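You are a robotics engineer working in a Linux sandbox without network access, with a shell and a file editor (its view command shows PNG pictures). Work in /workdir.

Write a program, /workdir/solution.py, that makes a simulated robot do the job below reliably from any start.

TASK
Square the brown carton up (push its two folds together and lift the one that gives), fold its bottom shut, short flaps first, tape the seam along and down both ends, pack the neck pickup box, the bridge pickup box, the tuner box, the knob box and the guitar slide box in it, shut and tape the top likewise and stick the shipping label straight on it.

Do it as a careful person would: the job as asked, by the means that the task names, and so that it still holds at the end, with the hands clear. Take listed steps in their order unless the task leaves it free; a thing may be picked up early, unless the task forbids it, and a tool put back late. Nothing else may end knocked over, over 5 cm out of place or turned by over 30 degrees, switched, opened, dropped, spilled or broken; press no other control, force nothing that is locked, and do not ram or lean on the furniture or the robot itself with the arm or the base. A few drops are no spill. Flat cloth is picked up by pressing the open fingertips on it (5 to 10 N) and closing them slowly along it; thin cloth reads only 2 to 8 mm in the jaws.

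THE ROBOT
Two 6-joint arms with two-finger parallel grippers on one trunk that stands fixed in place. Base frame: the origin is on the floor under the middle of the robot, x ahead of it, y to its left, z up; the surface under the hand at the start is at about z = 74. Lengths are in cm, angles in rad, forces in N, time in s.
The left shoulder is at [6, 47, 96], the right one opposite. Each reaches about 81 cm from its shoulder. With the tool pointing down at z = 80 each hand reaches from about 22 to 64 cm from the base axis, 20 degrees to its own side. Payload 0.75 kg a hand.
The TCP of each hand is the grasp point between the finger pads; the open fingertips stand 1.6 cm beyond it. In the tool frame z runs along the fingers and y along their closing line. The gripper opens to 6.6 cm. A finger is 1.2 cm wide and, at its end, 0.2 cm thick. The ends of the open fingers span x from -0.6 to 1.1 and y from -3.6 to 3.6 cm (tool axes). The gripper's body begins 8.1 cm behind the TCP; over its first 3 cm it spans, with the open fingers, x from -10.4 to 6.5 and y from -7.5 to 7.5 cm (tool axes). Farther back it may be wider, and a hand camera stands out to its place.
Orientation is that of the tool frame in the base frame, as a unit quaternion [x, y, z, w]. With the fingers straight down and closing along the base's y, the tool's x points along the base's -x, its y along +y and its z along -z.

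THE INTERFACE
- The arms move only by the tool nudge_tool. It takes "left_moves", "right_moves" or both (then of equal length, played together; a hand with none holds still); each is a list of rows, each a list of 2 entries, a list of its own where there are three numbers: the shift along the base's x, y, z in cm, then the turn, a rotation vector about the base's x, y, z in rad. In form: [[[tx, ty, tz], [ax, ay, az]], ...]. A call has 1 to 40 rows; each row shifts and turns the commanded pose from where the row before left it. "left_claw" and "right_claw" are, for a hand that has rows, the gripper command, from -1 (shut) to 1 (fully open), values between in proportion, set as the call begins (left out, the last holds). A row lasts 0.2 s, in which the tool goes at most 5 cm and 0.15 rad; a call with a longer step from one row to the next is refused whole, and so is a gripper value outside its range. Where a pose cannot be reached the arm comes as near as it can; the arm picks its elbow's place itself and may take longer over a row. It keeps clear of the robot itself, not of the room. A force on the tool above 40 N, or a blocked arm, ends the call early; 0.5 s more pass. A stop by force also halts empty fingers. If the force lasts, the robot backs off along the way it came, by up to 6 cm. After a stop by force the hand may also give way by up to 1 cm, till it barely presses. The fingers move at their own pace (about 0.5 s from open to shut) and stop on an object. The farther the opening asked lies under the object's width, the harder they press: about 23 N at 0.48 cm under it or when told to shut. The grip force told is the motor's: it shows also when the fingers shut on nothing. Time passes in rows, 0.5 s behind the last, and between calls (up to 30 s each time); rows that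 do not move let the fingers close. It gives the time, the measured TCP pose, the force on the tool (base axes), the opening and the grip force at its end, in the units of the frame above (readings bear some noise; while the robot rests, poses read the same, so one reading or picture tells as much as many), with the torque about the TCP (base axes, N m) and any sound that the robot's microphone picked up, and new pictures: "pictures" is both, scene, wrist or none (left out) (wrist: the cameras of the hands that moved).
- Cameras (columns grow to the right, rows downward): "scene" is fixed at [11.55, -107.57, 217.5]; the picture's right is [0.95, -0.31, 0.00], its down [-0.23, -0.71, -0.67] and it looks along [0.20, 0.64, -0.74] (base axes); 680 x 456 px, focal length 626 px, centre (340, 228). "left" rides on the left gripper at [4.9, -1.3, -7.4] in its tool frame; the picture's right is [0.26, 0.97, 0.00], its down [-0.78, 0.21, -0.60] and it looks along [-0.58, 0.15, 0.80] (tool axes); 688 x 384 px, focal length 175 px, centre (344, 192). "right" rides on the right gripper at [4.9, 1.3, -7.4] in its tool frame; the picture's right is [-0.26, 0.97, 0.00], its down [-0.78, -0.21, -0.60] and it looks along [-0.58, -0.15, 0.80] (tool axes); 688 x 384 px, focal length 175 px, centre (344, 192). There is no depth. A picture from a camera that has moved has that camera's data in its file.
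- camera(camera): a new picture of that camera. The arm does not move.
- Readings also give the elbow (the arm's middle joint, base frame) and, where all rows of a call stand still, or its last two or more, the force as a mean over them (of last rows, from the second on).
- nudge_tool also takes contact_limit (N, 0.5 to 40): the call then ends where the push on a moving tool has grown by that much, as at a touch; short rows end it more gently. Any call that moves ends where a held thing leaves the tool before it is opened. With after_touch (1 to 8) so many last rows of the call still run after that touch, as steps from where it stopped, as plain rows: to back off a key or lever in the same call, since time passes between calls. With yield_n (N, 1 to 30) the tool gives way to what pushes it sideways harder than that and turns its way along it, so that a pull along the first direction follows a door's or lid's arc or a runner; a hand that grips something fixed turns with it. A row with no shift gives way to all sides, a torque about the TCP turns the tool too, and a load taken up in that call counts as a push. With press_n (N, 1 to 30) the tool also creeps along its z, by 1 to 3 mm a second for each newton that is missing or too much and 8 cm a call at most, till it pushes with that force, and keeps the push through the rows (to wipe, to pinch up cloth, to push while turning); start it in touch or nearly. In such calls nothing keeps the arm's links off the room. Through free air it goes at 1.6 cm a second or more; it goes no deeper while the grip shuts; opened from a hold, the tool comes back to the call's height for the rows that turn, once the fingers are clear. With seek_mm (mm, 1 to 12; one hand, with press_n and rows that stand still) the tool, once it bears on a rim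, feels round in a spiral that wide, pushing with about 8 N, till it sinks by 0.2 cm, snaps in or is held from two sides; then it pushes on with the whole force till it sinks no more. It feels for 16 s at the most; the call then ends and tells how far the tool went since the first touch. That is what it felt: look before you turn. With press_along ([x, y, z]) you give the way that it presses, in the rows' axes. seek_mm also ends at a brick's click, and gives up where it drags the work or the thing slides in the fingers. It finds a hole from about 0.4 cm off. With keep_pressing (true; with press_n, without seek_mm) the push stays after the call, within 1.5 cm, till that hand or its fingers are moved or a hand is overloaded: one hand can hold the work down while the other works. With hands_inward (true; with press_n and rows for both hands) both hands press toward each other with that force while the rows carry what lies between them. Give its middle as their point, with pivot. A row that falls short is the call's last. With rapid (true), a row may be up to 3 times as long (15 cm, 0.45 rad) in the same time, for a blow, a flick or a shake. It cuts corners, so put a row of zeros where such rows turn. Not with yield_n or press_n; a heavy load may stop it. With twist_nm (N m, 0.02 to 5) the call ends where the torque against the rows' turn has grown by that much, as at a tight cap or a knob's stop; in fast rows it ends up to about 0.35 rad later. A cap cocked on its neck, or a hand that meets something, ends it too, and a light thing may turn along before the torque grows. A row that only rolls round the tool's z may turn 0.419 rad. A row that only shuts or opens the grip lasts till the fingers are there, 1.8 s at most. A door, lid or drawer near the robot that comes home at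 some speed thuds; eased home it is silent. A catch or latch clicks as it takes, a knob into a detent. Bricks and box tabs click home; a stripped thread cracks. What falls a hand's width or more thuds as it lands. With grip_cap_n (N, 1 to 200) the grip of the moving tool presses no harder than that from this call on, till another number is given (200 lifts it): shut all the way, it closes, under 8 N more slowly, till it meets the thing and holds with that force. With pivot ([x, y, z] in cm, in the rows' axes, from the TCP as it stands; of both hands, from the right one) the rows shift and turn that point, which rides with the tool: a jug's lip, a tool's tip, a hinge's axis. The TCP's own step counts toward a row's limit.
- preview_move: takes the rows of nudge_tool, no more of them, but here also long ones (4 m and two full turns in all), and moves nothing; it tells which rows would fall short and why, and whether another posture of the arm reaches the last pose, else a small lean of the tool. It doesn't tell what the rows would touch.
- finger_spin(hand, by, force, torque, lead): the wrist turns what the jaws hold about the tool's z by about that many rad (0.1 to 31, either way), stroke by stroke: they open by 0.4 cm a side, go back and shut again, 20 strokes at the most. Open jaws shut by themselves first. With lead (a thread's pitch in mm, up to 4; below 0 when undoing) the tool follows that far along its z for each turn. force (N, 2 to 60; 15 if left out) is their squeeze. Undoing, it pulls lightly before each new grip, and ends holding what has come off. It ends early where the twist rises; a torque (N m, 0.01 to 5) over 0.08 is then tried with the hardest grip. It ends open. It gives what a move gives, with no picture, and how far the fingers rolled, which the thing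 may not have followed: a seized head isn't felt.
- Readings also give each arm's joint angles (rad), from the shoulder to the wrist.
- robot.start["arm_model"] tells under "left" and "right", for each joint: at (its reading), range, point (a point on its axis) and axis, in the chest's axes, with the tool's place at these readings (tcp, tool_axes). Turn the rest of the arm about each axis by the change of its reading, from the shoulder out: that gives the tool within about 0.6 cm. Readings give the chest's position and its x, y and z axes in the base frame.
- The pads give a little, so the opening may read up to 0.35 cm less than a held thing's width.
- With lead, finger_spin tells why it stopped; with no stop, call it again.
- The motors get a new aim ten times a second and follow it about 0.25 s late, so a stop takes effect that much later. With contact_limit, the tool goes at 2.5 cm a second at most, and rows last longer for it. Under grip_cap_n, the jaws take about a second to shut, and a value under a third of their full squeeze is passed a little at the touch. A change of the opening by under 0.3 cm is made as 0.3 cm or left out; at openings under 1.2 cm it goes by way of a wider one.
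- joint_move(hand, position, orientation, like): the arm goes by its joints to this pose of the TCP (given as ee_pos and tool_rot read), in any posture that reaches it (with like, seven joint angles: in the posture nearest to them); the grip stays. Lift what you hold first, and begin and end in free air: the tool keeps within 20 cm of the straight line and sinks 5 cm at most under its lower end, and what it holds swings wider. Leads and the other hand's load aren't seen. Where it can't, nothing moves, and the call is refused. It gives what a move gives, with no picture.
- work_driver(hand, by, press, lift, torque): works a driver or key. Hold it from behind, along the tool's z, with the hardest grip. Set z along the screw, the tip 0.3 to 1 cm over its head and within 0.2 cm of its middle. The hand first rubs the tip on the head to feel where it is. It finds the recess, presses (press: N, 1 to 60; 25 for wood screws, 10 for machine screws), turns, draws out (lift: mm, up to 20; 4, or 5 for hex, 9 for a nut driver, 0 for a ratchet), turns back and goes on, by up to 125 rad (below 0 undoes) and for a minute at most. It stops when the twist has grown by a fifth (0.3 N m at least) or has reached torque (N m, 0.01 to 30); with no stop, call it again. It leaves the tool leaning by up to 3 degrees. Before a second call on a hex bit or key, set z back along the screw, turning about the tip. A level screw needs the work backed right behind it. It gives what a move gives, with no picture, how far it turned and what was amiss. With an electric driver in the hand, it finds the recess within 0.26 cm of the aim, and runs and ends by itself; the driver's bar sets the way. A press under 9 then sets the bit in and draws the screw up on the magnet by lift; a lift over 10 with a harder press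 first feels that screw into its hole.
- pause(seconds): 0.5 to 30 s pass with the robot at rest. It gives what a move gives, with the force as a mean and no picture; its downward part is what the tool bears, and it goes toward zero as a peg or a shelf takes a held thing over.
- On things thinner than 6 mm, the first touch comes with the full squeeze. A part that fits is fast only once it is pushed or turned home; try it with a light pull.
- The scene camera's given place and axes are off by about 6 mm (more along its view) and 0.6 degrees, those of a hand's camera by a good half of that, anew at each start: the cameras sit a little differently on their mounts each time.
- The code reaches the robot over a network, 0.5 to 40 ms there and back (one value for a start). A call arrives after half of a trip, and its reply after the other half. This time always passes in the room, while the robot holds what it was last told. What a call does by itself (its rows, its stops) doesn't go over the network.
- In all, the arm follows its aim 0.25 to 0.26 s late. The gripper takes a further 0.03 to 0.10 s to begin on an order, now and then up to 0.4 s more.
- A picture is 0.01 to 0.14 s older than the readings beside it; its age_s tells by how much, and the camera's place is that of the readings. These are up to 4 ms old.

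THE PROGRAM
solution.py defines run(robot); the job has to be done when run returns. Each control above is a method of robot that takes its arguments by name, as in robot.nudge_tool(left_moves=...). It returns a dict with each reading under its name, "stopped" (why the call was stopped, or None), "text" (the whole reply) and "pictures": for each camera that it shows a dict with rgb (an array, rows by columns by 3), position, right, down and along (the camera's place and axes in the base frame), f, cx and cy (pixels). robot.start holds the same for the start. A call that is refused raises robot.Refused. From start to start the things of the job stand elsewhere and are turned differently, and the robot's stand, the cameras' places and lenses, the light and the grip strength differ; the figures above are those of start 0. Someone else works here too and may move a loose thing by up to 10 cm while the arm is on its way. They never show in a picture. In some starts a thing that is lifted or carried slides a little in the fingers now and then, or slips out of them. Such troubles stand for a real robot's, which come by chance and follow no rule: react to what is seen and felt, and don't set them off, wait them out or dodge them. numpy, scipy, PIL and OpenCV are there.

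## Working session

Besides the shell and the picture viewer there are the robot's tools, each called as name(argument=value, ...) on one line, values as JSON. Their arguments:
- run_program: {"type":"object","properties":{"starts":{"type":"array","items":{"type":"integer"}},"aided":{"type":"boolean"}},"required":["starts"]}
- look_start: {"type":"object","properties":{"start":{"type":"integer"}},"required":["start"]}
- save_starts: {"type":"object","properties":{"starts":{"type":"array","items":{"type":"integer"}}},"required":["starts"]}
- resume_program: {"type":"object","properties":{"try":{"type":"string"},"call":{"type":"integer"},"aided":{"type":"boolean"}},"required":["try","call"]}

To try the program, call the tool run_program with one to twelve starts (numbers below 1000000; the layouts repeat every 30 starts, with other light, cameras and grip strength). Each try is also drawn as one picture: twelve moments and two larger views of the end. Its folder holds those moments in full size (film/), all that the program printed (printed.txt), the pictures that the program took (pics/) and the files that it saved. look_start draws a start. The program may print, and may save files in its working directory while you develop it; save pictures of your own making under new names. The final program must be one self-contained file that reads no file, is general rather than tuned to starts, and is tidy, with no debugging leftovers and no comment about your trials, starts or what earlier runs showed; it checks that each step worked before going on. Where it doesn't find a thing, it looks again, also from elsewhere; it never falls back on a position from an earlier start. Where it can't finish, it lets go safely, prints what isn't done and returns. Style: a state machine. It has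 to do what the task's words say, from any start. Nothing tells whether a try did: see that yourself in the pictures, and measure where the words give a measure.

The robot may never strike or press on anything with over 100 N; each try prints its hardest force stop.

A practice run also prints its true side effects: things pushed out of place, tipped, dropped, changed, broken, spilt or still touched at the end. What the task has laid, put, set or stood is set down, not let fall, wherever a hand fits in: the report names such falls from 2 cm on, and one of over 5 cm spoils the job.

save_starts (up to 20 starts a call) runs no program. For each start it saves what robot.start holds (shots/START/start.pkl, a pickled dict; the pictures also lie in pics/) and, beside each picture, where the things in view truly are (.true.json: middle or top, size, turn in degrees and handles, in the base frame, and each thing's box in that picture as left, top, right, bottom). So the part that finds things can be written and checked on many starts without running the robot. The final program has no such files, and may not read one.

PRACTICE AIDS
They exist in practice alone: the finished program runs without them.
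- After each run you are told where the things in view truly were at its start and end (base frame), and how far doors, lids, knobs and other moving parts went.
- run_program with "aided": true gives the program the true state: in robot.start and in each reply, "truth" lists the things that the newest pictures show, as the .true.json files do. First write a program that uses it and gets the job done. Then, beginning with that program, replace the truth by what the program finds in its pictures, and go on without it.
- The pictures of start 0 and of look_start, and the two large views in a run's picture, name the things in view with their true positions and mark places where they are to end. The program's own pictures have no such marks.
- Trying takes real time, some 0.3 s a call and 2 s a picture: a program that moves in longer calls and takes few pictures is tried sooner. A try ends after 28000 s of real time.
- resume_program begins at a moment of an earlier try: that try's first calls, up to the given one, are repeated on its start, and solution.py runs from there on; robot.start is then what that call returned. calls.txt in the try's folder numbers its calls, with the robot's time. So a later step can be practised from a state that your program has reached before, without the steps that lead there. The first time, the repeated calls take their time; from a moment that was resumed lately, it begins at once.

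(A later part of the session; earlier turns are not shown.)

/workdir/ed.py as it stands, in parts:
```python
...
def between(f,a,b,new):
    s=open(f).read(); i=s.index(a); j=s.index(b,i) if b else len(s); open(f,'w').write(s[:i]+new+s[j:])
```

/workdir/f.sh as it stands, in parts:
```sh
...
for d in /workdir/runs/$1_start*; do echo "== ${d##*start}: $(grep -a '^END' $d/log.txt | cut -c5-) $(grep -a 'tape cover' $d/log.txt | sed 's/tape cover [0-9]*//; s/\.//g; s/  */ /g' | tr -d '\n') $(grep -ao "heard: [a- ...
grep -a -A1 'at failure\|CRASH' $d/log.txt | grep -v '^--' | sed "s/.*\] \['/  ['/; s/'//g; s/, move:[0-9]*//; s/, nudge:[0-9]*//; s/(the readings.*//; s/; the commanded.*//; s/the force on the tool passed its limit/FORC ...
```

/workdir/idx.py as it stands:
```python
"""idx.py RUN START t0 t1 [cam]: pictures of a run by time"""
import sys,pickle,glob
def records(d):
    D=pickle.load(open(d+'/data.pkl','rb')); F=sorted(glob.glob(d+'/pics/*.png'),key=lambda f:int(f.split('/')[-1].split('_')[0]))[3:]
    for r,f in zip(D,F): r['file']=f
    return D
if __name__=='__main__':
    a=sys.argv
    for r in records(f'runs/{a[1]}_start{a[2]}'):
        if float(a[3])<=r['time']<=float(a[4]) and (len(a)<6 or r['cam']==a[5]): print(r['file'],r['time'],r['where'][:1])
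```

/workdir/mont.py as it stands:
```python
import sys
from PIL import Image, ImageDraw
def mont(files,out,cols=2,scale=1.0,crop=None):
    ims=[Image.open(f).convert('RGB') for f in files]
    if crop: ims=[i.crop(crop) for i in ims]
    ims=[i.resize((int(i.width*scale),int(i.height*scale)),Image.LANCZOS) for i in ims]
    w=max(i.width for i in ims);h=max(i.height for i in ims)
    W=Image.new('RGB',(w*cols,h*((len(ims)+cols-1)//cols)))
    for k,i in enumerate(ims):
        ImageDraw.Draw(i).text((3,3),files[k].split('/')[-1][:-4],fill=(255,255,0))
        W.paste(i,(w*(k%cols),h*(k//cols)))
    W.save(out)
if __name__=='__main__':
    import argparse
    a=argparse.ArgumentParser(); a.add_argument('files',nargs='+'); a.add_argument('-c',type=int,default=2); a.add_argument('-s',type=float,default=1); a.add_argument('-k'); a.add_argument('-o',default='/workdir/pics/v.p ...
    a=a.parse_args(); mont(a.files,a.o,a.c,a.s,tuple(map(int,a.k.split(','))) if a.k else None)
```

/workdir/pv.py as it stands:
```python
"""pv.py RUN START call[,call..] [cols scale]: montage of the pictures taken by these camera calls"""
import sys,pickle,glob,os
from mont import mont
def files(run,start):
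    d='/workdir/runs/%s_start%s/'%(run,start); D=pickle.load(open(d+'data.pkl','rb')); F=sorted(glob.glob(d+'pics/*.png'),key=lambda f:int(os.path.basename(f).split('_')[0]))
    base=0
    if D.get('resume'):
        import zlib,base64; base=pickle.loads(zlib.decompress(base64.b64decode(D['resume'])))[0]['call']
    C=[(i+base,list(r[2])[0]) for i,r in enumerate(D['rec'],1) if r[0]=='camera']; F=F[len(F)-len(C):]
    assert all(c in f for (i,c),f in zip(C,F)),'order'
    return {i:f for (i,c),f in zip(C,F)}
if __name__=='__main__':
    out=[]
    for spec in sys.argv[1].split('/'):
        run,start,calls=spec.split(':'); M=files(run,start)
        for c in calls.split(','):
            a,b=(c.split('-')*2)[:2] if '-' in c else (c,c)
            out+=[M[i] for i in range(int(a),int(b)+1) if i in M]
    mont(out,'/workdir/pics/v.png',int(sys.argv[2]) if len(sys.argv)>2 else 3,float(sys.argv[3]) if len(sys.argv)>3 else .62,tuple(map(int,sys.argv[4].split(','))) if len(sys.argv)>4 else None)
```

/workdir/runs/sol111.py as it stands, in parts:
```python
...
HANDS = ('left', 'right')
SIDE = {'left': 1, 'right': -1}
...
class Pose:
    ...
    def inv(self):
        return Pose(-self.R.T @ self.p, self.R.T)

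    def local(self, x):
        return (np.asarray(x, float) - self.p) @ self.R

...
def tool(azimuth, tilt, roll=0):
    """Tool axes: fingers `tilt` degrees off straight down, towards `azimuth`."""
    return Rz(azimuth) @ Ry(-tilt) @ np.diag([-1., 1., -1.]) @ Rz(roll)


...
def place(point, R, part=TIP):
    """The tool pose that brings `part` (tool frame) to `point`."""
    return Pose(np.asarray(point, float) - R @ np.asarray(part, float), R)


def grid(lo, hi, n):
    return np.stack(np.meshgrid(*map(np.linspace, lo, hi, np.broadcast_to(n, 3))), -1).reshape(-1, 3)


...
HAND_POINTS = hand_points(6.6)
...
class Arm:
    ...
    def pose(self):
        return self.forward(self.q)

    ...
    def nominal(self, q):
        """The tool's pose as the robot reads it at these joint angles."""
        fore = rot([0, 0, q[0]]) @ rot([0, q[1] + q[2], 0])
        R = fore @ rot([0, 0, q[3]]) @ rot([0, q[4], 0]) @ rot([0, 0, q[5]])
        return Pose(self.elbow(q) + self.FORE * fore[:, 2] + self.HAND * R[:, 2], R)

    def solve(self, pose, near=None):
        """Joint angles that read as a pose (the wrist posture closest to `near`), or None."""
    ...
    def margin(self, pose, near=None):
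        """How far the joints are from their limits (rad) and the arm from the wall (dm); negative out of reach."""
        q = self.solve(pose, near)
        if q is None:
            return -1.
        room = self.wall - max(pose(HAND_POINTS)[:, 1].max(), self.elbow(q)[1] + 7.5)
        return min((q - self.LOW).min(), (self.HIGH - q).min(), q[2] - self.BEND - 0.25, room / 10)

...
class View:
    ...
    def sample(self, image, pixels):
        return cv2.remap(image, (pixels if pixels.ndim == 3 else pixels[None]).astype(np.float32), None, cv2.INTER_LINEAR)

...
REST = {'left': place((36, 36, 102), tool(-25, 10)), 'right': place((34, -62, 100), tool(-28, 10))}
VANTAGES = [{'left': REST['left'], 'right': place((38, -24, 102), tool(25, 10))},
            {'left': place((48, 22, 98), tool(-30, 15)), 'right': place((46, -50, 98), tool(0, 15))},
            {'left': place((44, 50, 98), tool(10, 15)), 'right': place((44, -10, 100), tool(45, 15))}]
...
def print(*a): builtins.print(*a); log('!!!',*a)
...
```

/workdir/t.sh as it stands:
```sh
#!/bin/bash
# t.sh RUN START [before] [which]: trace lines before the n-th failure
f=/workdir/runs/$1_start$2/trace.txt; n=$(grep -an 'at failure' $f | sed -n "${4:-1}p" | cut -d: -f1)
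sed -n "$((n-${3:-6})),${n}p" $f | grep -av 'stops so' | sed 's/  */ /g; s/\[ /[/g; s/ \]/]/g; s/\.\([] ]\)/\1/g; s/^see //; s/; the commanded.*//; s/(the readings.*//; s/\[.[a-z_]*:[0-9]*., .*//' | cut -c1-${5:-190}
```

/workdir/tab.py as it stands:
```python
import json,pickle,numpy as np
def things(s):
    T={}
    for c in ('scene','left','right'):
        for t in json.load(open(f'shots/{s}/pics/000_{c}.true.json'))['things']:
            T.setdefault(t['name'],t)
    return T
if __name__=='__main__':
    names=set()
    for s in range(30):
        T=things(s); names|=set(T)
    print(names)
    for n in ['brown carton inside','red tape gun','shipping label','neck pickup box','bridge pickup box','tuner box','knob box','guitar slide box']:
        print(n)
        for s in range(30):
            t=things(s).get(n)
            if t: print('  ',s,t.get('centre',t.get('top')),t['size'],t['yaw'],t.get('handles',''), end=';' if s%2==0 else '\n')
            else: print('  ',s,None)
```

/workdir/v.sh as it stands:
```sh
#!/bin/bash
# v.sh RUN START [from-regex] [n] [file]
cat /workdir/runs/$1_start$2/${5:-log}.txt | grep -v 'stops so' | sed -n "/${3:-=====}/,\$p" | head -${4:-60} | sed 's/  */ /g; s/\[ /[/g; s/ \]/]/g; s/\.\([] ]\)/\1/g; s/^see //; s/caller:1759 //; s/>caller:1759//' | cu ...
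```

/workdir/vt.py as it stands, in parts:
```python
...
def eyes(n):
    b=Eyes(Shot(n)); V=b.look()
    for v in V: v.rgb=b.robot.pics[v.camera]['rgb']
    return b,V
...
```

View /workdir/pics/v.png

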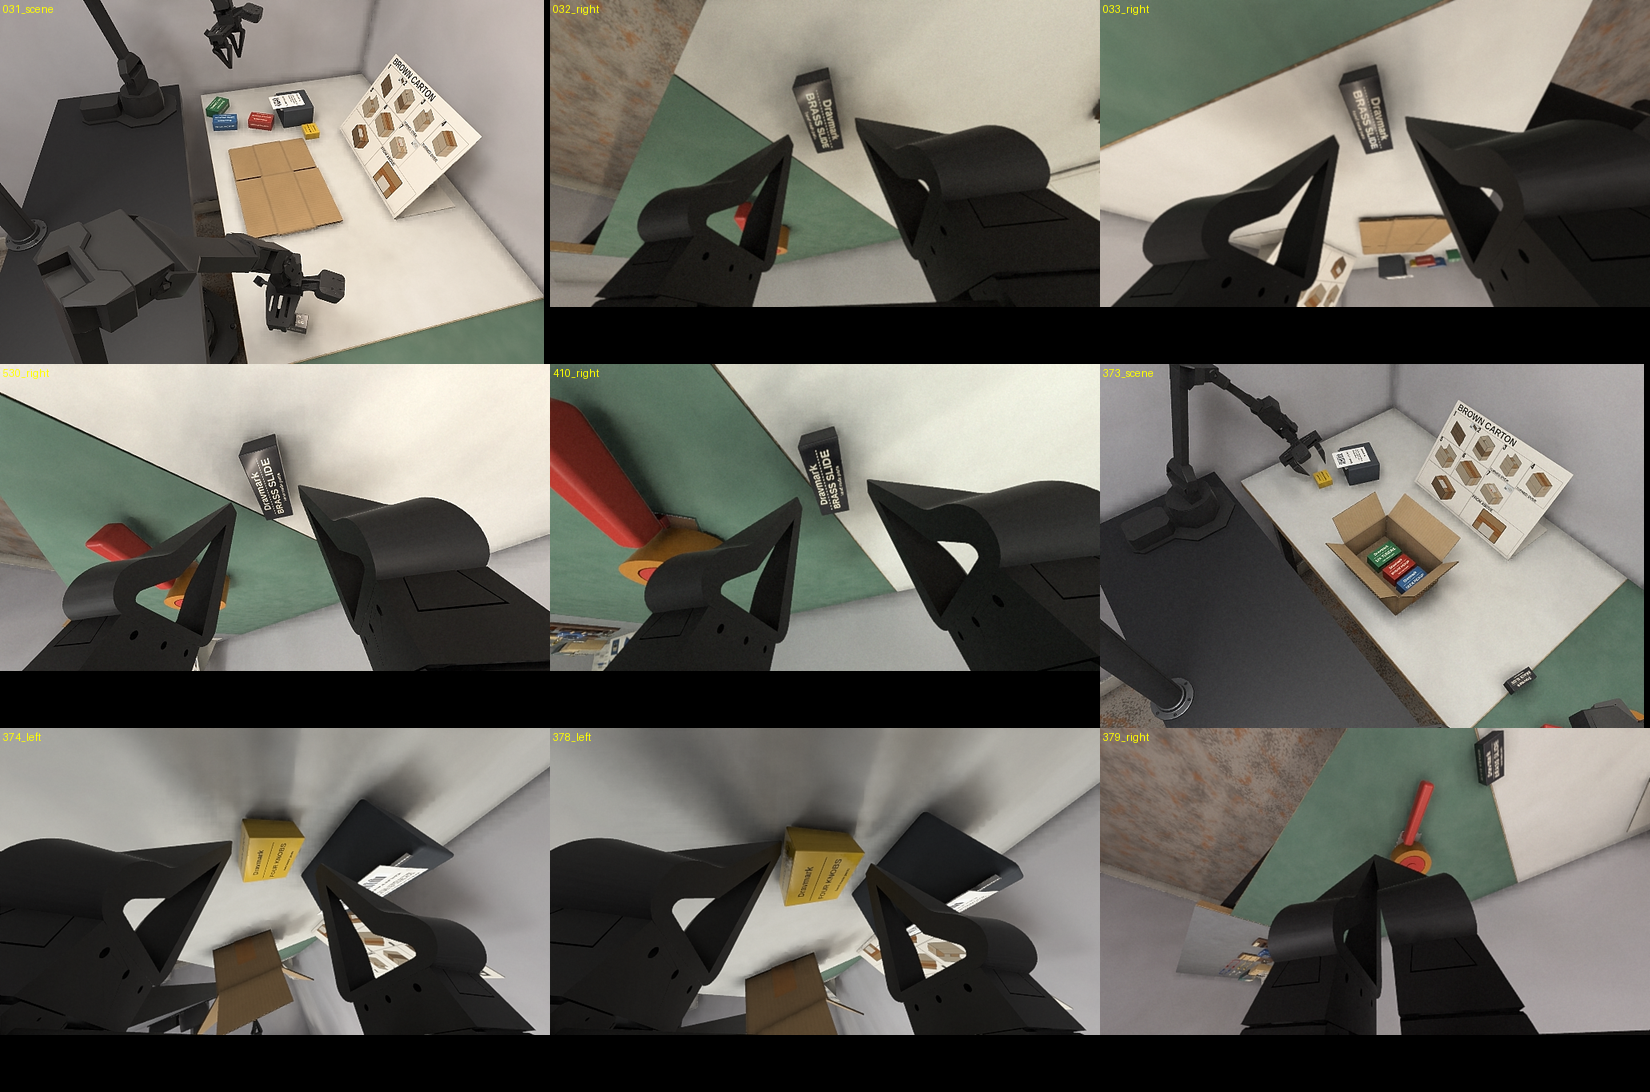

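```bash
cd /workdir && grep -a 'left the tool' runs/1[01]*_start*/log.txt | grep -a STOP | grep -av 'fold_longs' | sed 's/runs.//; s/.log.txt:STOP//; s/; the comm.*//; s/stopped in//' | cut -c1-140; ./t.sh 111 41 22 1; ./t.sh 111 41 22 2
```

```text
102_start12  row 4 (left hand): the held thing left the tool
103_start12  row 4 (left hand): the held thing left the tool
104_start12  row 4 (left hand): the held thing left the tool
105_start12  row 4 (left hand): the held thing left the tool
106_start15  row 6 (left hand): the held thing left the tool
106_start21  row 4 (left hand): the held thing left the tool
108_start16  row 4 (right hand): the held thing left the tool
108_start16  row 1 (left hand): the held thing left the tool
108_start3  row 4 (left hand): the held thing left the tool
111_start34 316 pack:1653>pick:1182  row 3 (left hand): the held thing left the tool
111_start39 312 pack:1653>pick:1182  row 3 (left hand): the held thing left the tool
111_start39 625 move_gun:1135>take_gun:1124  row 6 (right hand): the held thing left the tool
111_start41 442 pack_boxes:1853>pack:1662  row 4 (left hand): the held thing left the tool
111_start44 340 pack:1653>pick:1182  row 3 (left hand): the held thing left the tool
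62 91 pin_flat:1288>close_on:1036 l[37 -0.5 76.4]>[-0.2 0.3 -0.4] F[-3 9 4] w0.0 r[54 -4.9 76.7]>[0.1 -0.1 0.1] F[1 1 2] w0.0 [51.1 -6.5 74.7] y-4.1 t0 w2 [0 ? 0 0]
close_on:1037 #65 p32 slr q0.92/268 m66 z5 tube [51.6 1.2 -94.1 2] d[-0.1 -0.3] -0.1 true w2 z0.4
66 95 square_up:1818>pin_flat:1289 P10 r[54.1 -4.8 75.4]>[-0.2 -0.2 0.9] F[-8 -6 13] w0.0 [51.1 -6.5 74.7] y-4.1 t0 w2 [0 ? 0 0]
67 96 square_up:1818>pin_flat:1290 l[37 -0.2 75.2]>[0 0 0] F[1 -1 3] w0.0 [51.1 -6.5 74.7] y-4.1 t0 w2 [0 ? 0 0]
68 99 square_up:1818>pin_flat:1291 P5 l[37 0.1 73.7]>[-0 -0.3 1.4] F[-4 9 9] w0.0 [51.2 -6.5 74.7] y-4.0 t0 w2 [0 ? 0 0]
69 100 square_up:1818>pin_flat:1292 l[37.3 -0.7 74.3]>[0.1 0.4 -0] F[-1 1 -4] w0.0 [51.2 -6.5 74.7] y-4.0 t0 w2 [0 ? 0 0]
70 100 square_up:1818>pin_flat:1292 l[37.6 -0.2 74.2]>[-0.1 -0 0] F[3 -7 -7] w0.0 [51.2 -6.5 74.7] y-4.0 t0 w2 [0 ? 0 0]
71 101 square_up:1818>pin_flat:1292 l[37.4 -0.3 74.5]>[0 0.1 -0.2] F[3 -9 -8] w0.0 [51.2 -6.5 74.7] y-4.0 t0 w2 [0 ? 0 0]
72 102 square_up:1818>pin_flat:1292 l[37.4 -0.3 74.4]>[0 0.1 -0.1] F[0 -3 4] w0.0 [51.2 -6.5 74.7] y-4.0 t0 w2 [0 ? 0 0]
73 104 square_up:1818>pin_flat:1293 l[38.9 -0.5 74]>[0.8 0.1 0.3] F[-9 14 8] w0.0 [51.4 -6.5 74.7] y-3.5 t0 w2 [0 ? 0 0]
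74 107 square_up:1818>pin_flat:1294 P6 l[38.9 -0.5 74]>[0.7 0.1 0.3] F[-9 12 9] w0.0 [51.4 -6.5 74.7] y-3.4 t0 w2 [0 ? 0 0]
75 109 square_up:1818>pin_flat:1295 P12 l[39 -0.7 73.9]>[-0.1 0.1 0] F[-11 12 13] w0.0 [51.6 -6.6 74.7] y-3.0 t0 w2 [0 ? 0 0]
76 110 square_up:1818>pin_flat:1296 r[54.3 -5 78.3]>[-0.2 0.2 1.1] F[3 1 -5] w0.0 [51.7 -6.8 74.7] y-3.1 t0 w2 [0 ? 0 0]
77 115 square_up:1819>lift_fold:1303 r[48.5 -25 77.1]>[0.1 0.1 -0.5] F[2 0 3] w6.6 [51.8 -6.9 74.7] y-3.0 t0 w2 [0 ? 0 0]
78 118 square_up:1819>lift_fold:1304 P5 r[48.5 -24.9 75.2]>[0 -0 1.9] F[-3 0 5] w6.5 [51.8 -6.9 74.7] y-3.0 t0 w2 [0 ? -0 0]
79 118 square_up:1819>lift_fold:1310 r[48.8 -24.7 75.7]>[-0.2 -0.1 -0.2] F[0 1 -6] w6.6 [51.9 -6.9 74.7] y-3.0 t0 w2 [0 ? -0 0]
80 120 square_up:1819>lift_fold:1311 r[49 -23.3 75.2]>[-0.2 1 0.2] F[-8 -5 2] w6.6 [52.1 -6.7 74.7] y-2.4 t0 w2 [0 ? -0 0]
81 123 square_up:1819>lift_fold:1312 r[48.6 -20.4 83.4]>[-0 0.2 0.1] F[8 3 -6] w6.6 [52.4 -5.8 74.7] y-2.4 t0 w2 [0 ? 0 0]
lift_fold:1314 #84 p35 lrs q0.81/376 m76 z5 tube [52.5 1.9 -93.1 2.5] d[-0.2 -0.4] -0.7 true w2 z0.4
85 127 square_up:1819>lift_fold:1318 r[48.5 -25.1 76.1]>[0 0.2 0.1] F[8 2 -6] w6.6 [52.4 -5.8 74.7] y-2.4 t0 w2 [0 ? 0 0]
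86 129 square_up:1819>lift_fold:1327 l[35.8 -0.5 73.8]>[-0.9 0.1 0.7] F[3 -10 -8] w0.0 [52.4 -5.8 74.7] y-2.4 t0 w2 [0 ? 0 0]
87 130 square_up:1819>lift_fold:1328 l[35.8 -0.7 78.7]>[-0 0.1 0.1] F[4 -10 -6] w0.0 r[48.4 -29.3 76.2]>[-0.2 0.2 -0.1] F[9 2 -6] w6.6 [52.4 -5.8 74.7] y-2.4 t0 w2 [0 ? 0 0]
 at failure p38 [52.4 -5.8 74.7] y-2.4 t0 w2 [0 ? 0 0] ['square_up:1820']
square_up:1814 #97 p41 lrs q0.89/211 m50 z5 tube [52.4 1.8 -92.9 2.4] 
98 149 pin_flat:1288>close_on:1036 l[37.4 0.3 76.1]>[0.3 -0.3 -0.1] F[-3 8 4] w0.0 r[54.5 -4.2 76.6]>[0.6 -0.2 0.2] F[-1 -1 3] w0.0 [52.3 -5.8 74.7] y-2.4 t0 w2 [0 ? 0 0]
close_on:1037 #101 p44 slr q0.91/278 m70 z1 tube [52.5 1.9 -92.7 2.4] d[-0.2 -0.4] -0.3 true w2 z0.4
102 152 square_up:1818>pin_flat:1289 P10 r[54.8 -4 75.3]>[-0.3 -0.2 1.2] F[-5 -4 11] w0.0 [52.4 -5.8 74.7] y-2.4 t0 w2 [0 ? 0 0]
103 153 square_up:1818>pin_flat:1290 l[38.2 0.3 75.2]>[-0.2 -0.2 0] F[-4 9 4] w0.0 [52.4 -5.8 74.7] y-2.4 t0 w2 [0 ? 0 0]
104 156 square_up:1818>pin_flat:1291 P5 l[38.4 0.2 73.8]>[-0.1 0.1 1.4] F[-5 9 9] w0.0 [52.4 -5.8 74.7] y-2.4 t0 w2 [0 ? 0 0]
105 157 square_up:1818>pin_flat:1292 l[38.5 -0.4 74.1]>[-0.1 0.4 0] F[0 0 -5] w0.0 [52.4 -5.8 74.7] y-2.5 t0 w2 [0 ? 0 0]
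106 158 square_up:1818>pin_flat:1292 l[38.4 -0.1 74.4]>[0 0.2 -0.2] F[3 -12 -7] w0.0 [52.4 -5.8 74.7] y-2.5 t0 w2 [0 ? 0 0]
107 158 square_up:1818>pin_flat:1292 l[38.3 0.2 74.1]>[0.1 -0.1 0] F[0 -2 3] w0.0 [52.4 -5.7 74.7] y-2.4 t0 w2 [0 ? 0 0]
108 160 square_up:1818>pin_flat:1293 l[39.7 -0.2 74]>[0.9 0.2 0.2] F[-12 16 10] w0.0 [52.5 -5.8 74.7] y-2.3 t0 w2 [0 ? 0 0]
109 163 square_up:1818>pin_flat:1294 P6 l[39.8 -0.3 74]>[0.8 0.3 0.2] F[-8 11 6] w0.0 [52.6 -5.8 74.7] y-2.2 t0 w2 [0 ? -0 0]
110 166 square_up:1818>pin_flat:1295 P12 l[39.8 -1.2 73.8]>[-0 0.9 0.2] F[-8 7 13] w0.0 [52.7 -5.8 74.7] y-2.5 t0 w2 [0 ? 0 0]
111 166 square_up:1818>pin_flat:1296 r[55.1 -4 78.5]>[-0.3 0.1 0.9] F[11 6 -6] w0.0 [53 -5.8 74.7] y-3.5 t0 w2 [0 ? 0 0]
112 170 square_up:1819>lift_fold:1303 r[49.9 -24.4 76.6]>[0.2 0.2 -0] F[1 0 4] w6.6 [53 -5.8 74.7] y-3.5 t0 w2 [0 ? 0 0]
113 173 square_up:1819>lift_fold:1304 P5 r[49.9 -24.4 75.1]>[-0 0 1.5] F[-1 0 5] w6.6 [53 -5.8 74.7] y-3.5 t0 w2 [0 ? 0 0]
114 174 square_up:1819>lift_fold:1310 r[50.3 -24.2 75.5]>[-0.2 -0.1 -0] F[1 1 -6] w6.6 [53 -5.8 74.7] y-3.5 t0 w2 [0 ? 0 0]
115 176 square_up:1819>lift_fold:1311 r[50.4 -21.9 75.5]>[-0.2 0.2 -0.2] F[-8 -4 3] w6.6 [53.1 -5.2 74.7] y-4.0 t0 w2 [0 ? 0 0]
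116 179 square_up:1819>lift_fold:1312 r[50 -19.6 83.5]>[0 -0 -0] F[8 3 -6] w6.6 [53.2 -5 74.7] y-4.6 t0 w2 [0 ? 0 0]
lift_fold:1314 #119 p47 lrs q0.79/393 m78 z4 tube [53.6 2.6 -95.1 2.6] d[-0.3 -0.5] -0.6 true w2 z0.4
120 183 square_up:1819>lift_fold:1318 r[50.1 -24.3 76.4]>[0 -0 -0.2] F[8 3 -6] w6.6 [53.2 -5 74.7] y-4.6 t0 w2 [0 ? 0 0]
121 185 square_up:1819>lift_fold:1327 l[37.5 0.2 73.8]>[-1.8 -1.2 0.6] F[5 -9 -6] w0.0 [53.2 -5 74.7] y-4.6 t0 w2 [0 ? 0 0]
122 186 square_up:1819>lift_fold:1328 l[36.9 -0.1 78.5]>[0.6 0.3 0.3] F[4 -10 -7] w0.0 r[49.9 -28.4 76.6]>[0 0.2 -0.2] F[8 3 -6] w6.6 [53.2 -5 74.7] y-4.6 t0 w2 [0 ? 0 0]
 at failure p50 [53.2 -5 74.7] y-4.6 t0 w2 [0 ? 0 0] ['square_up:1820']
```

```bash
cd /workdir && grep -an 'at failure' runs/111_start34/trace.txt | cut -c1-200; n=$(grep -ac 'at failure' runs/111_start34/trace.txt); ./t.sh 111 34 12 $n
```

```text
274:   at failure p125 [40.9  0.3 79.2] y1.4 t0 w90 [-35 ? ? -49] ['pack_boxes:1853', 'pack:1653', 'pick:1182', 'move:355', 'nudge:333']
517:   at failure p222 [42.5  0.4 79.2] y19.6 t0 w90 [90 90 90 90] ['put_label:1871', 'peel_label:1691', 'move:355', 'nudge:333']
576 928 shift:1501>open_out:1489 l[-0.2 15.2 14.6]>[0.2 0.1 0.4] F[-1 0 -7] w6.6 r[0.1 -15.3 14.9]>[-0.1 -0 0.1] F[0 1 -5] w6.6 [42.5 0.5 79.2] y19.6 t0 w90 [90 90 90 90]
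577 934 put_label:1870>rest:1021 r[-28.3 -56 20.9]>[-0.1 -0.1 -0.1] F[8 -4 2] w6.6 [42.5 0.5 79.2] y19.6 t0 w90 [90 90 90 90]
find:1028 #579 p217 sr q0.77/88 m19 z0 shippi [62.6 34.6 -51.4] d[0.2 0.3] 1 t0 z0.0
580 937 close_on:1036>hover:1684 l[21.9 22.9 8.3]>[-0.1 -0.1 -0] F[-5 6 3] w3.0 [42.5 0.5 79.2] y19.6 t0 w90 [90 90 90 90]
581 938 close_on:1036>hover:1685 l[22.7 23.1 2.8]>[-0 -0 -0.1] F[-5 4 6] w3.0 [42.5 0.5 79.2] y19.6 t0 w90 [90 90 90 90]
close_on:1037 #583 p219 sl q0.59/191 m23 z3 shippi [62.6 34.6 -51.5] d[0.2 0.3] 0 t0 z0.0
584 940 put_label:1871>peel_label:1688 l[26.4 24.5 2.2]>[0 -0.1 0] F[-6 3 5] w3.0 [42.5 0.4 79.2] y19.6 t0 w90 [90 90 90 90]
585 942 put_label:1871>peel_label:1689 l[26.4 24.5 2.1]>[-0 0 0.1] F[-8 4 4] w0.4 [42.5 0.4 79.2] y19.6 t0 w90 [90 90 90 90]
586 944 put_label:1871>peel_label:1691 l[25.7 24.9 2.2]>[-0.3 -1.1 0.6] F[17 -3 -17] w0.4 [42.5 0.4 79.2] y19.6 t0 w90 [90 90 90 90]
587 946 put_label:1871>peel_label:1691 l[23 25.3 2.2]>[-0.3 -2.8 2.1] F[15 -1 -27] w0.4 [42.5 0.4 79.2] y19.6 t0 w90 [90 90 90 90]
STOP 588 put_label:1871>peel_label:1691 stopped in row 3 (left hand): the force on the tool passed its limit at 40 N 
588 947 put_label:1871>peel_label:1691 l[22.4 25.3 2.1]>[-2.9 -5.1 7.1] F[-4 1 2] w0.3 [42.5 0.4 79.2] y19.6 t0 w90 [90 90 90 90]
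 at failure p222 [42.5 0.4 79.2] y19.6 t0 w90 [90 90 90 90] 
```

```bash
cd /workdir && python3 pv.py 111:34:582-583,589-591/111:35:612-616 3 .8; grep -a 'peel_label:16\(88\|89\|91\)' runs/111_start3[4568]/trace.txt runs/111_start4[169]/trace.txt| sed 's/runs.111_start//; s/.trace.txt//; s/put_label:1871>peel_label//; s/  */ /g' | cut -c1-90; ./v.sh 111 34 'at failure p222' 16
```

```text
34:584 940 :1688 l[26.4 24.5 2.2]>[ 0. -0.1 0. ] F[-6 3 5] w3.0 [42.5 0.4 79.2] y19.6 t0 w
34:585 942 :1689 l[26.4 24.5 2.1]>[-0. 0. 0.1] F[-8 4 4] w0.4 [42.5 0.4 79.2] y19.6 t0 w90
34:586 944 :1691 l[25.7 24.9 2.2]>[-0.3 -1.1 0.6] F[ 17 -3 -17] w0.4 [42.5 0.4 79.2] y19.6
34:587 946 :1691 l[23. 25.3 2.2]>[-0.3 -2.8 2.1] F[ 15 -1 -27] w0.4 [42.5 0.4 79.2] y19.6 
34:STOP 588 :1691 stopped in row 3 (left hand): the force on the tool passed its limit at 
34:588 947 :1691 l[22.4 25.3 2.1]>[-2.9 -5.1 7.1] F[-4 1 2] w0.3 [42.5 0.4 79.2] y19.6 t0 
34: at failure p222 [42.5 0.4 79.2] y19.6 t0 w90 [90 90 90 90] ['put_label:1871', 'peel_la
34:613 972 :1688 l[22.2 25.1 2.2]>[ 0. -0. 0.1] F[-6 3 5] w3.0 [42.5 0.4 79.2] y19.6 t0 w9
34:614 974 :1689 l[22.3 25.1 2.5]>[-0.1 0. -0.4] F[-9 5 8] w0.0 [42.5 0.4 79.2] y19.6 t0 w
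34:615 975 :1691 l[20.9 24.6 2.9]>[-0.1 0.2 -0.2] F[ 5 -4 -8] w0.0 [42.5 0.4 79.2] y19.6 t
34:616 977 :1691 l[17.4 23.8 4.5]>[-0.1 0.2 -0.2] F[ 6 -4 -7] w0.0 [42.5 0.4 79.2] y19.6 t
34:617 979 :1691 l[13.6 22.9 9.3]>[-0.1 0.2 -0.1] F[ 5 -6 -8] w0.0 [42.5 0.4 79.2] y19.6 t
35:593 927 :1688 l[27.6 31.5 2.1]>[0. 0. 0.1] F[-6 0 5] w3.0 [42.9 6.9 79.2] y18.9 t0 w90 
35:594 929 :1689 l[27.6 31.5 2.4]>[-0.1 -0. -0.2] F[-10 1 7] w0.0 [42.9 6.9 79.2] y18.9 t0
35:595 930 :1691 l[26.3 31.9 3. ]>[-0. -0. -0.3] F[ 5 -1 -8] w0.0 [42.9 6.9 79.2] y18.9 t0
35:596 932 :1691 l[23. 32.8 4.5]>[-0.1 -0.2 -0.3] F[ 6 0 -8] w0.0 [42.9 6.9 79.2] y18.9 t0
35:597 934 :1691 l[19.3 33.7 9.3]>[-0.3 -0.1 -0.1] F[ 5 -1 -8] w0.0 [42.9 6.9 79.2] y18.9 
36:603 963 :1688 l[18.8 33.9 2.7]>[-0.2 0.1 -0.5] F[-4 -1 -4] w3.0 [43.4 10.2 79.2] y18.9 
36:604 964 :1688 l[18.7 34.2 2.3]>[-0. -0.1 -0. ] F[4 1 2] w3.0 [43.4 10.2 79.2] y18.9 t0 
36:605 966 :1689 l[18.7 34.2 2.5]>[-0. -0. -0.2] F[1 1 5] w0.0 [43.4 10.2 79.2] y18.9 t0 w
36:606 967 :1691 l[17.4 34.4 2.9]>[-0.1 0.1 -0.2] F[ 4 0 -10] w0.0 [43.4 10.2 79.2] y18.9 
36:607 969 :1691 l[14. 35.4 4.5]>[-0.1 0.2 -0.3] F[ 4 0 -9] w0.0 [43.4 10.2 79.2] y18.9 t0
36:608 971 :1691 l[10.2 36.6 9.4]>[-0.1 0.3 -0.1] F[ 3 0 -10] w0.0 [43.4 10.2 79.2] y18.9 
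38:589 934 :1688 l[17.1 32.8 2.1]>[ 0.1 -0.1 0.2] F[-4 2 5] w3.1 [43. 6.5 79.2] y19.7 t0 w
38:590 935 :1688 l[17.1 32.7 2.2]>[ 0. -0. 0.1] F[-2 3 6] w3.1 [43. 6.5 79.2] y19.7 t0 w90
38:591 936 :1689 l[17.2 32.6 2.5]>[-0.1 0. -0.4] F[-10 2 10] w0.0 [43. 6.5 79.2] y19.7 t0 
38:592 938 :1691 l[16. 32.6 3.1]>[-0.2 0.1 -0.4] F[ 4 -2 -9] w0.0 [43. 6.5 79.2] y19.7 t0 
38:593 940 :1691 l[12.4 32.8 4.8]>[-0.1 0.1 -0.5] F[ 3 -2 -9] w0.0 [43. 6.5 79.2] y19.7 t0
38:594 942 :1691 l[ 8.5 33.2 9.4]>[-0.2 0.1 -0.2] F[ 2 -3 -9] w0.0 [43. 6.5 79.2] y19.7 t0
41:689 1097 :1688 l[24.7 31.9 2.2]>[-0. -0.2 0. ] F[-6 2 5] w3.0 [42.7 0.3 79.2] y20.1 t0 
41:690 1098 :1688 l[24.5 31.6 2.3]>[ 0. 0.1 -0. ] F[ 5 -2 -7] w3.0 [42.7 0.3 79.2] y20.1 t
41:691 1100 :1689 l[24.6 31.6 2.7]>[-0.1 0. -0.4] F[ 0 -1 0] w0.0 [42.7 0.3 79.2] y20.1 t0
41:692 1101 :1691 l[23.4 32.2 2.9]>[-0.1 -0.1 -0.1] F[ 5 -1 -8] w0.0 [42.7 0.3 79.2] y20.1
41:693 1103 :1691 l[20.1 33.3 4.5]>[-0.2 -0. -0.2] F[ 5 -2 -9] w0.0 [42.7 0.3 79.2] y20.1 
41:694 1105 :1691 l[16.4 34.7 9.3]>[-0.1 -0.2 -0.1] F[ 3 -1 -8] w0.0 [42.7 0.3 79.2] y20.1
46:597 950 :1688 l[17.5 43.1 2.4]>[-0.1 0. -0.2] F[-6 0 -7] w3.0 [42.7 2. 79.2] y19.9 t0 w
46:598 952 :1689 l[17.7 43. 2.7]>[-0.2 -0. -0.2] F[-8 -1 -4] w0.0 [42.7 2. 79.2] y19.9 t0 
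46:599 953 :1691 l[16.3 43.9 2.8]>[ 0. 0. -0.] F[ 1 -1 -8] w0.0 
46:600 955 :1691 l[13.8 45.8 4.1]>[-0.4 -0.1 0.1] F[ 2 -1 -10] w0.0 
46: TXT 601 peel_label:1691 ["left hand out of reach, approached as far as the arm can: ro
46:601 956 :1691 l[13.8 45.8 4.1]>[-4.2 1. 5.1] F[ 1 0 -11] w0.0 
49:574 928 :1688 l[26.7 29.3 2.2]>[-0. 0. 0.1] F[-6 3 5] w3.0 [42.2 0.8 79.2] y20.1 t0 w90
49:575 930 :1689 l[26.8 29.3 2.4]>[-0.1 0. -0.2] F[-13 2 8] w0.1 [42.2 0.8 79.2] y20.1 t0 
49:576 931 :1691 l[25.2 29.4 2.8]>[ 0.1 0. -0. ] F[ 6 -3 -8] w0.0 [42.2 0.8 79.2] y20.1 t0
49:577 933 :1691 l[21.8 29.4 4.3]>[ 0. 0.1 -0.1] F[ 5 -2 -8] w0.0 [42.2 0.8 79.2] y20.1 t0
49:578 935 :1691 l[17.9 29.5 9.3]>[-0.1 0. -0. ] F[ 6 -4 -8] w0.0 [42.3 0.8 79.2] y20.1 t0
 at failure p222 [42.5 0.4 79.2] y19.6 t0 w90 [90 90 90 90] ['put_label:1871', 'peel_label:1691', 'move:355', 'nudge:333']
!!! put_label: stopped in row 3 (left hand): the force on the tool passed its limit at 40 N (the readings are from after the stop); the commanded pose is now the measured one
===== put_label call 598 t 961.0 cpu 44
see_label:1720 #601 p225 lrs q0.75/313 m58 z3 box [42.5 0.5 19.2] w90 [104 95 100 89] d[-0 -0] -0.4 | true t0 w90 [90 ? 90 90] z0.0
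see_label:1723 #601 p225 lrs q0.65/360 m51 z2 label [-3.6 0 0] [26.1 25.8 2.2] -78.1526813120272
put_label:1868 #604 p228 lrs q0.75/312 m57 z3 box [42.5 0.5 19.1] w90 [104 95 109 89] d[-0 -0] -0.5 | true t0 w90 [90 ? 90 90] z0.0
find:1028 #606 p230 sr q0.76/91 m19 z0 shippi [58.7 33.6 -58.1] d[0 0.2] 1 t0 z0.0
close_on:1037 #612 p232 sl q0.60/204 m25 z3 shippi [58.7 33.5 -58.3] d[0 0.1] 1 t0 z0.0
stick_label:1696 #619 p234 sr q0.74/178 m33 z0 box [42.5 0.3 19] w90 [105 95 110 88] d[-0 -0.1] -0.6 | true t0 w90 [90 90 90 90] z-0.0
stick_label:1703 #624 p236 sl q0.57/279 m32 z1 box [42.5 0.3 19.1] w90 [106 95 112 92] d[-0 -0.1] -0.5 | true t0 w90 [90 90 90 90] z-0.0
see_label:1720 #642 p239 lrs q0.62/478 m60 z4 box [42.6 -0 19.8] w90 [106 94 108 95] d[-0.1 -0.1] -0.5 | true t0 w90 [90 90 90 90] z-0.1
see_label:1723 #642 p239 lrs q0.76/576 m107 z1 label [-3.4 0.5 -0.5] [-3.2 0.6 5.2] -0.7968866510281032
===== return_gun call 646 t 1035.4 cpu 46
find:1028 #648 p241 sr q0.70/67 m12 z1 tape g [52.8 -65.8 -50.4] d[0.1 -0.7] -0 t0 z0.0
close_on:1037 #651 p243 sr q0.70/187 m32 z0 tape g [52.7 -65.2 -50.5] d[0 -0.1] -1 t0 z0.0
move_gun:1137 #660 p245 sr q0.62/317 m43 z0 tape g [50.7 -24.4 4] d[-0.2 0.1] -0 t0 z0.0
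```

View /workdir/pics/v.png

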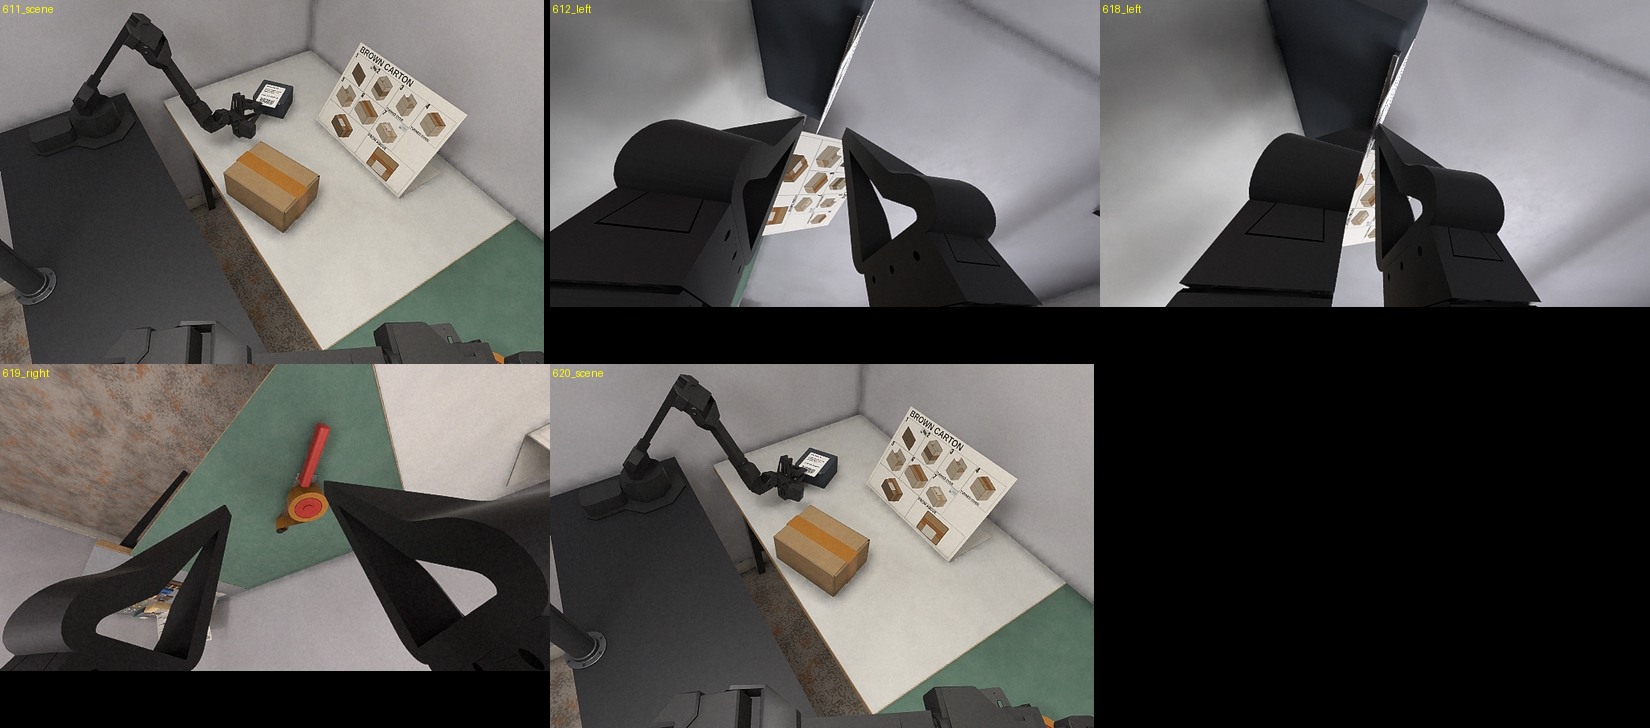

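```bash
cd /workdir && for s in 31 32 34 35 36 38 39 41 44 45 46 49; do grep -a 'pin_flat:129[1-5]\|lift_fold:1314' runs/111_start$s/trace.txt | sed 's/square_up:1818>pin_flat://; s/  */ /g; s/\[ /[/g' | awk -v s=$s '/ 1291 /{printf "%s floor %s |", s, $7} / 1292 /{l=$4" "$5" "$6} / 1293 /{printf " pre %s | in %s %s %s %s %s %s %s %s |", l,$4,$5,$6,$7,$8,$9,$10,$11} / 1295 /{printf " pin %s %s %s", $5,$6,$7} /lift_fold/{print " =>", $(NF-1)}' | sed 's/\]>\[[^ ]* | in/] | in/; s/\]>[^ ]* |/ |/'; done
```

```text
31 floor 73.8 | pre l[36.6 -0.4 74.4] | in l[38.2 -1. 74.6]>[0.6 0.6 -0.2] F[-6 10 4] | pin l[38.6 -1.2 74.1]>[-0.1 => w27
32 floor 74.2 | pre l[36.9 0.3 74.8] | in l[38.1 0. 74.5]>[0.9 0.2 0.2] F[-12 17 9] | pin l[38.2 -0.1 74.5]>[-0. => w31
34 floor 73.8 | pre l[36.5 -0.3 74.5] | in l[38.3 -0.3 74.2]>[0.4 -0.1 0.1] F[-6 14 5] | pin l[38.4 -0.5 74.2]>[-0.1 => w30
35 floor 74.2 | pre l[36.8 -0.1 74.8] | in l[37.9 -0.3 74.5]>[1. 0.3 0.2] F[-11 15 8] | pin l[38.1 -0.6 74.5]>[-0.1 => w29
36 floor 74. | pre l[36.4 -0.3 74.6] | in l[37.7 -0.2 74.3]>[0.7 0. 0.2] F[-9 14 8] | pin l[37.8 -0.4 74.2]>[-0.1 => w29
38 floor 73.8 | pre l[36.2 -0.7 75. | in l[37.7 -0.5 74.2]>[0.6 0.2 0.1] F[-6 11 5] | pin l[37.9 -0.7 74.1]>[-0.1 => w29
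39 floor 73.8 | pre l[36.6 -0.5 74.4] | in l[38.2 -0.6 74.2]>[0.7 0.1 0.2] F[-8 14 6] | pin l[38.4 -0.8 74.1]>[-0.1 => w30
41 floor 73.7 | pre l[37.4 -0.3 74.4] | in l[38.9 -0.5 74. ]>[0.8 0.1 0.3] F[-9 14 | pin l[39. -0.7 73.9]>[-0.1 => w2
41 floor 73.8 | pre l[38.3 0.2 74.1] | in l[39.7 -0.2 74. ]>[0.9 0.2 0.2] F[-12 16 | pin l[39.8 -1.2 73.8]>[-0. => w2
41 floor 73.8 | pre l[37. -0.2 74.6] | in l[38.6 -0.3 74.3]>[0.6 0.1 0.2] F[-7 11 5] | pin l[38.8 -0.6 74.1]>[-0.1 => w30
44 floor 74.1 | pre l[36.9 -0. 74.6] | in l[38.5 -0.5 74.7]>[0.6 0.3 -0.1] F[-7 11 4] | pin l[38.7 -0.8 74.4]>[-0.1 => w28
45 floor 73.9 | pre l[36.5 -0.7 74.4] | in l[38.4 -0.6 74.4]>[0.4 -0. 0. ] F[-5 10 | pin l[38.6 -0.9 74.2]>[-0.1 => w30
46 floor 74.2 | pre l[36.6 -0.1 74.8] | in l[37.8 -0.7 75.2]>[0.9 0.6 -0.5] F[-9 14 9] | pin l[38.1 -1. 74.5]>[-0.2 => w29
49 floor 73.8 | pre l[36.8 0.1 74.4] | in l[38.4 0. 74.2]>[0.6 0.1 0.1] F[-8 11 5] | pin l[38.7 -0.3 74.1]>[-0.1 => w30
```

```bash
cd /workdir && cat > t_cov.py <<'E'
from vt import *
b,V=eyes(0)
CAM={h:b.arm[h].nominal(b.arm[h].q).inv()@v.told for h,v in zip(HANDS,V)}
def seen(h,pose,P):
    v=V[HANDS.index(h)]; x=(pose@CAM[h]).local(P); px=v.centre+v.f*x[:,:2]/np.maximum(x[:,2:],.3)
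    import cv2
    op=cv2.erode(np.pad(v.open,1),np.ones((31,31)))[1:-1,1:-1]
    return (v.sample(op,px)[0]>.99)&(x[:,2]>3)&(np.linalg.norm(x,axis=1)<48)
for h,lo,hi in (('left',(26,4,76),(68,62,76)),('right',(28,-70,76),(68,-4,76))):
    P=grid(lo,hi,(15,21,1)); cur=[seen(h,v[h],P) for v in VANTAGES]; print(h,[c.mean().round(2) for c in cur],np.any(cur,0).mean(), 'rest',seen(h,REST[h],P).mean())
    for row in (np.sum(cur,0)).reshape(21,15).T[::-1]: print(''.join(str(c) for c in row[::-1]))
    C=[]
    for x,y,az,t in product((28,32,36,42,48),np.arange(14,64,6)*SIDE[h],(-45,-25,0,25,45),(0,10,20)):
        p=place((x,y,100),tool(az,t))
        if b.arm[h].margin(p)>.15 and p(HAND_POINTS)[:,1].max()<58 and b.arm[h].solve(p)[4]>0: C.append(((x,y,az,t),seen(h,p,P)))
    have=cur[0].astype(int)
    for k in range(3):
        c=max(C,key=lambda c:(c[1]*.25**have).sum()); have=have+c[1]; print(c[0],(have>0).mean(),(have>1).mean())
E
python3 t_cov.py; grep -ah 'pack:166[6-7] P5' runs/111_start*/trace.txt | sed 's/  */ /g; s/\[ /[/g' | awk '{print $5,$6,$7,$(NF>12?13:NF)}' | sed 's/\]>[^ ]*//' | paste - - - - - | head -14
```

```text
left [0.49, 0.41, 0.34] 0.834920634920635 rest 0.4888888888888889
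111121111100001111110
111221111111211111110
111221111233322111100
112222112333333211100
113322223333333221000
122333223333332111111
222222233333221111111
222222222212211111111
222222221111101111111
222222111111111111111
222111111111111111110
111111111111111111110
000000111111111111111
000000000000111111111
000000000000000000111
(42, 32, 25, 0) 0.7746031746031746 0.22857142857142856
(48, 32, -45, 20) 0.9238095238095239 0.45396825396825397
(42, 38, -45, 0) 0.9650793650793651 0.653968253968254
right [0.42, 0.37, 0.28] 0.7428571428571429 rest 0.23809523809523808
000011111100011111000
100112211110011111000
111223321111011111000
112233322211111111000
112233332222221111111
111333333322222111111
111233332222222111111
111222212222222211111
111221111112222211111
222211111111112221111
221111111111111111111
211111111111110000000
111111111000000000000
111100000000000000000
000000000000000000000
(36, -44, 25, 0) 0.707936507936508 0.17142857142857143
(48, -38, 25, 20) 0.8984126984126984 0.35555555555555557
(48, -26, 45, 0) 0.9523809523809523 0.5301587301587302
l[1. -3.5 -3. 7]	l[1.3 -1.8 -1.8 w5.0	l[1.3 4.4 -2.2 w5.2	l[0.9 -4.1 -2.7 w5.0	l[1.3 -1.8 -1.7 w5.0
l[1.2 4.5 -2.3 w5.2	l[1.1 3.8 -0.3 w4.8	r[1. -2.2 -0. 7]	l[1.2 -4.1 -2.6 8]	l[1.2 -2.1 -1.3 w5.0
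l[1.5 4.5 -1.6 w5.2	l[0.8 4.1 -0. 10]	r[1. -1.9 0.1 w2.9	l[1.1 -4.2 -2.6 6]	l[1.4 -1.7 -1.8 w4.9
l[1.2 4.5 -2.2 w5.2	l[0.8 3.6 0.1 w5.0	r[1. -1.8 0.3 w2.9	l[1.2 -4.1 -2.5 3]	l[1.2 -2. -2.2 w5.2
l[1.3 4.4 -2.2 w5.2	l[1.1 3.8 -0.3 w5.0	r[1.1 -1.8 0.1 w2.9	l[1. -4.2 -2.5 w4.9	l[1.6 -2. -1.9 w4.9
l[1.2 4.8 -2.2 w5.2	l[1. 3.7 -0.3 w4.9	r[1. -2.1 0. 6]	l[1.2 -4.1 -2.7 w4.9	l[1.3 -1.9 -2. 7]
l[1.1 4.4 -2. 1]	l[1. 4. -0.5 w4.9	r[0.9 -1.8 0.3 9]	l[1.1 -4. -2.7 w4.9	l[1.4 -1.9 -1.7 w4.9
l[1.2 4.4 -2.1 w5.2	l[0.9 3.9 -0.6 w4.8	l[1. -4.4 -2.2 w5.0	l[1.5 -2. -1.7 8]	l[0.8 4.5 -2.4 w5.2
l[1.2 4. -0.3 w4.8	r[1.1 -2. 0.1 w2.9	l[0.9 -4.2 -2.6 3]	l[1.3 -1.7 -1.8 w5.0	l[1.2 4.5 -2. 1]
l[1. 3.9 -0.1 7]	r[1. -2. 0.4 w2.9			
```

```bash
cd /workdir && cp -r new new_111 && python3 - <<'E'
from ed import *
# ---- eyes
between('eyes.py',"VANTAGES = [","\n\nclass Eyes","""VANTAGES = [{'left': REST['left'], 'right': place((38, -24, 102), tool(25, 10))},
            {'left': place((42, 32, 100), tool(25, 0)), 'right': place((36, -44, 100), tool(25, 0))},
            {'left': place((48, 32, 100), tool(-45, 20)), 'right': place((48, -38, 100), tool(25, 20))},
            {'left': place((42, 38, 100), tool(-45, 0)), 'right': place((48, -26, 100), tool(45, 0))}]
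""")
E
cat ed.py; sed -n 1,12p new/eyes.py
```

```text
import os
os.chdir('/workdir/new')
def sub(f,a,b,n=1):
    s=open(f).read(); assert s.count(a)>=1,(f,a); assert n!=1 or s.count(a)==1,(f,a,s.count(a)); open(f,'w').write(s.replace(a,b))
def between(f,a,b,new):
    s=open(f).read(); i=s.index(a); j=s.index(b,i) if b else len(s); open(f,'w').write(s[:i]+new+s[j:])


STAND = Pose((0, 0, 41.5)), (32, 130, 83)
REST = {'left': place((36, 36, 102), tool(-25, 10)), 'right': place((34, -62, 100), tool(-28, 10))}
VANTAGES = [{'left': REST['left'], 'right': place((38, -24, 102), tool(25, 10))},
            {'left': place((42, 32, 100), tool(25, 0)), 'right': place((36, -44, 100), tool(25, 0))},
            {'left': place((48, 32, 100), tool(-45, 20)), 'right': place((48, -38, 100), tool(25, 20))},
            {'left': place((42, 38, 100), tool(-45, 0)), 'right': place((48, -26, 100), tool(45, 0))}]


class Eyes(Body):
    """The robot with its cameras, and what it has seen."""
```

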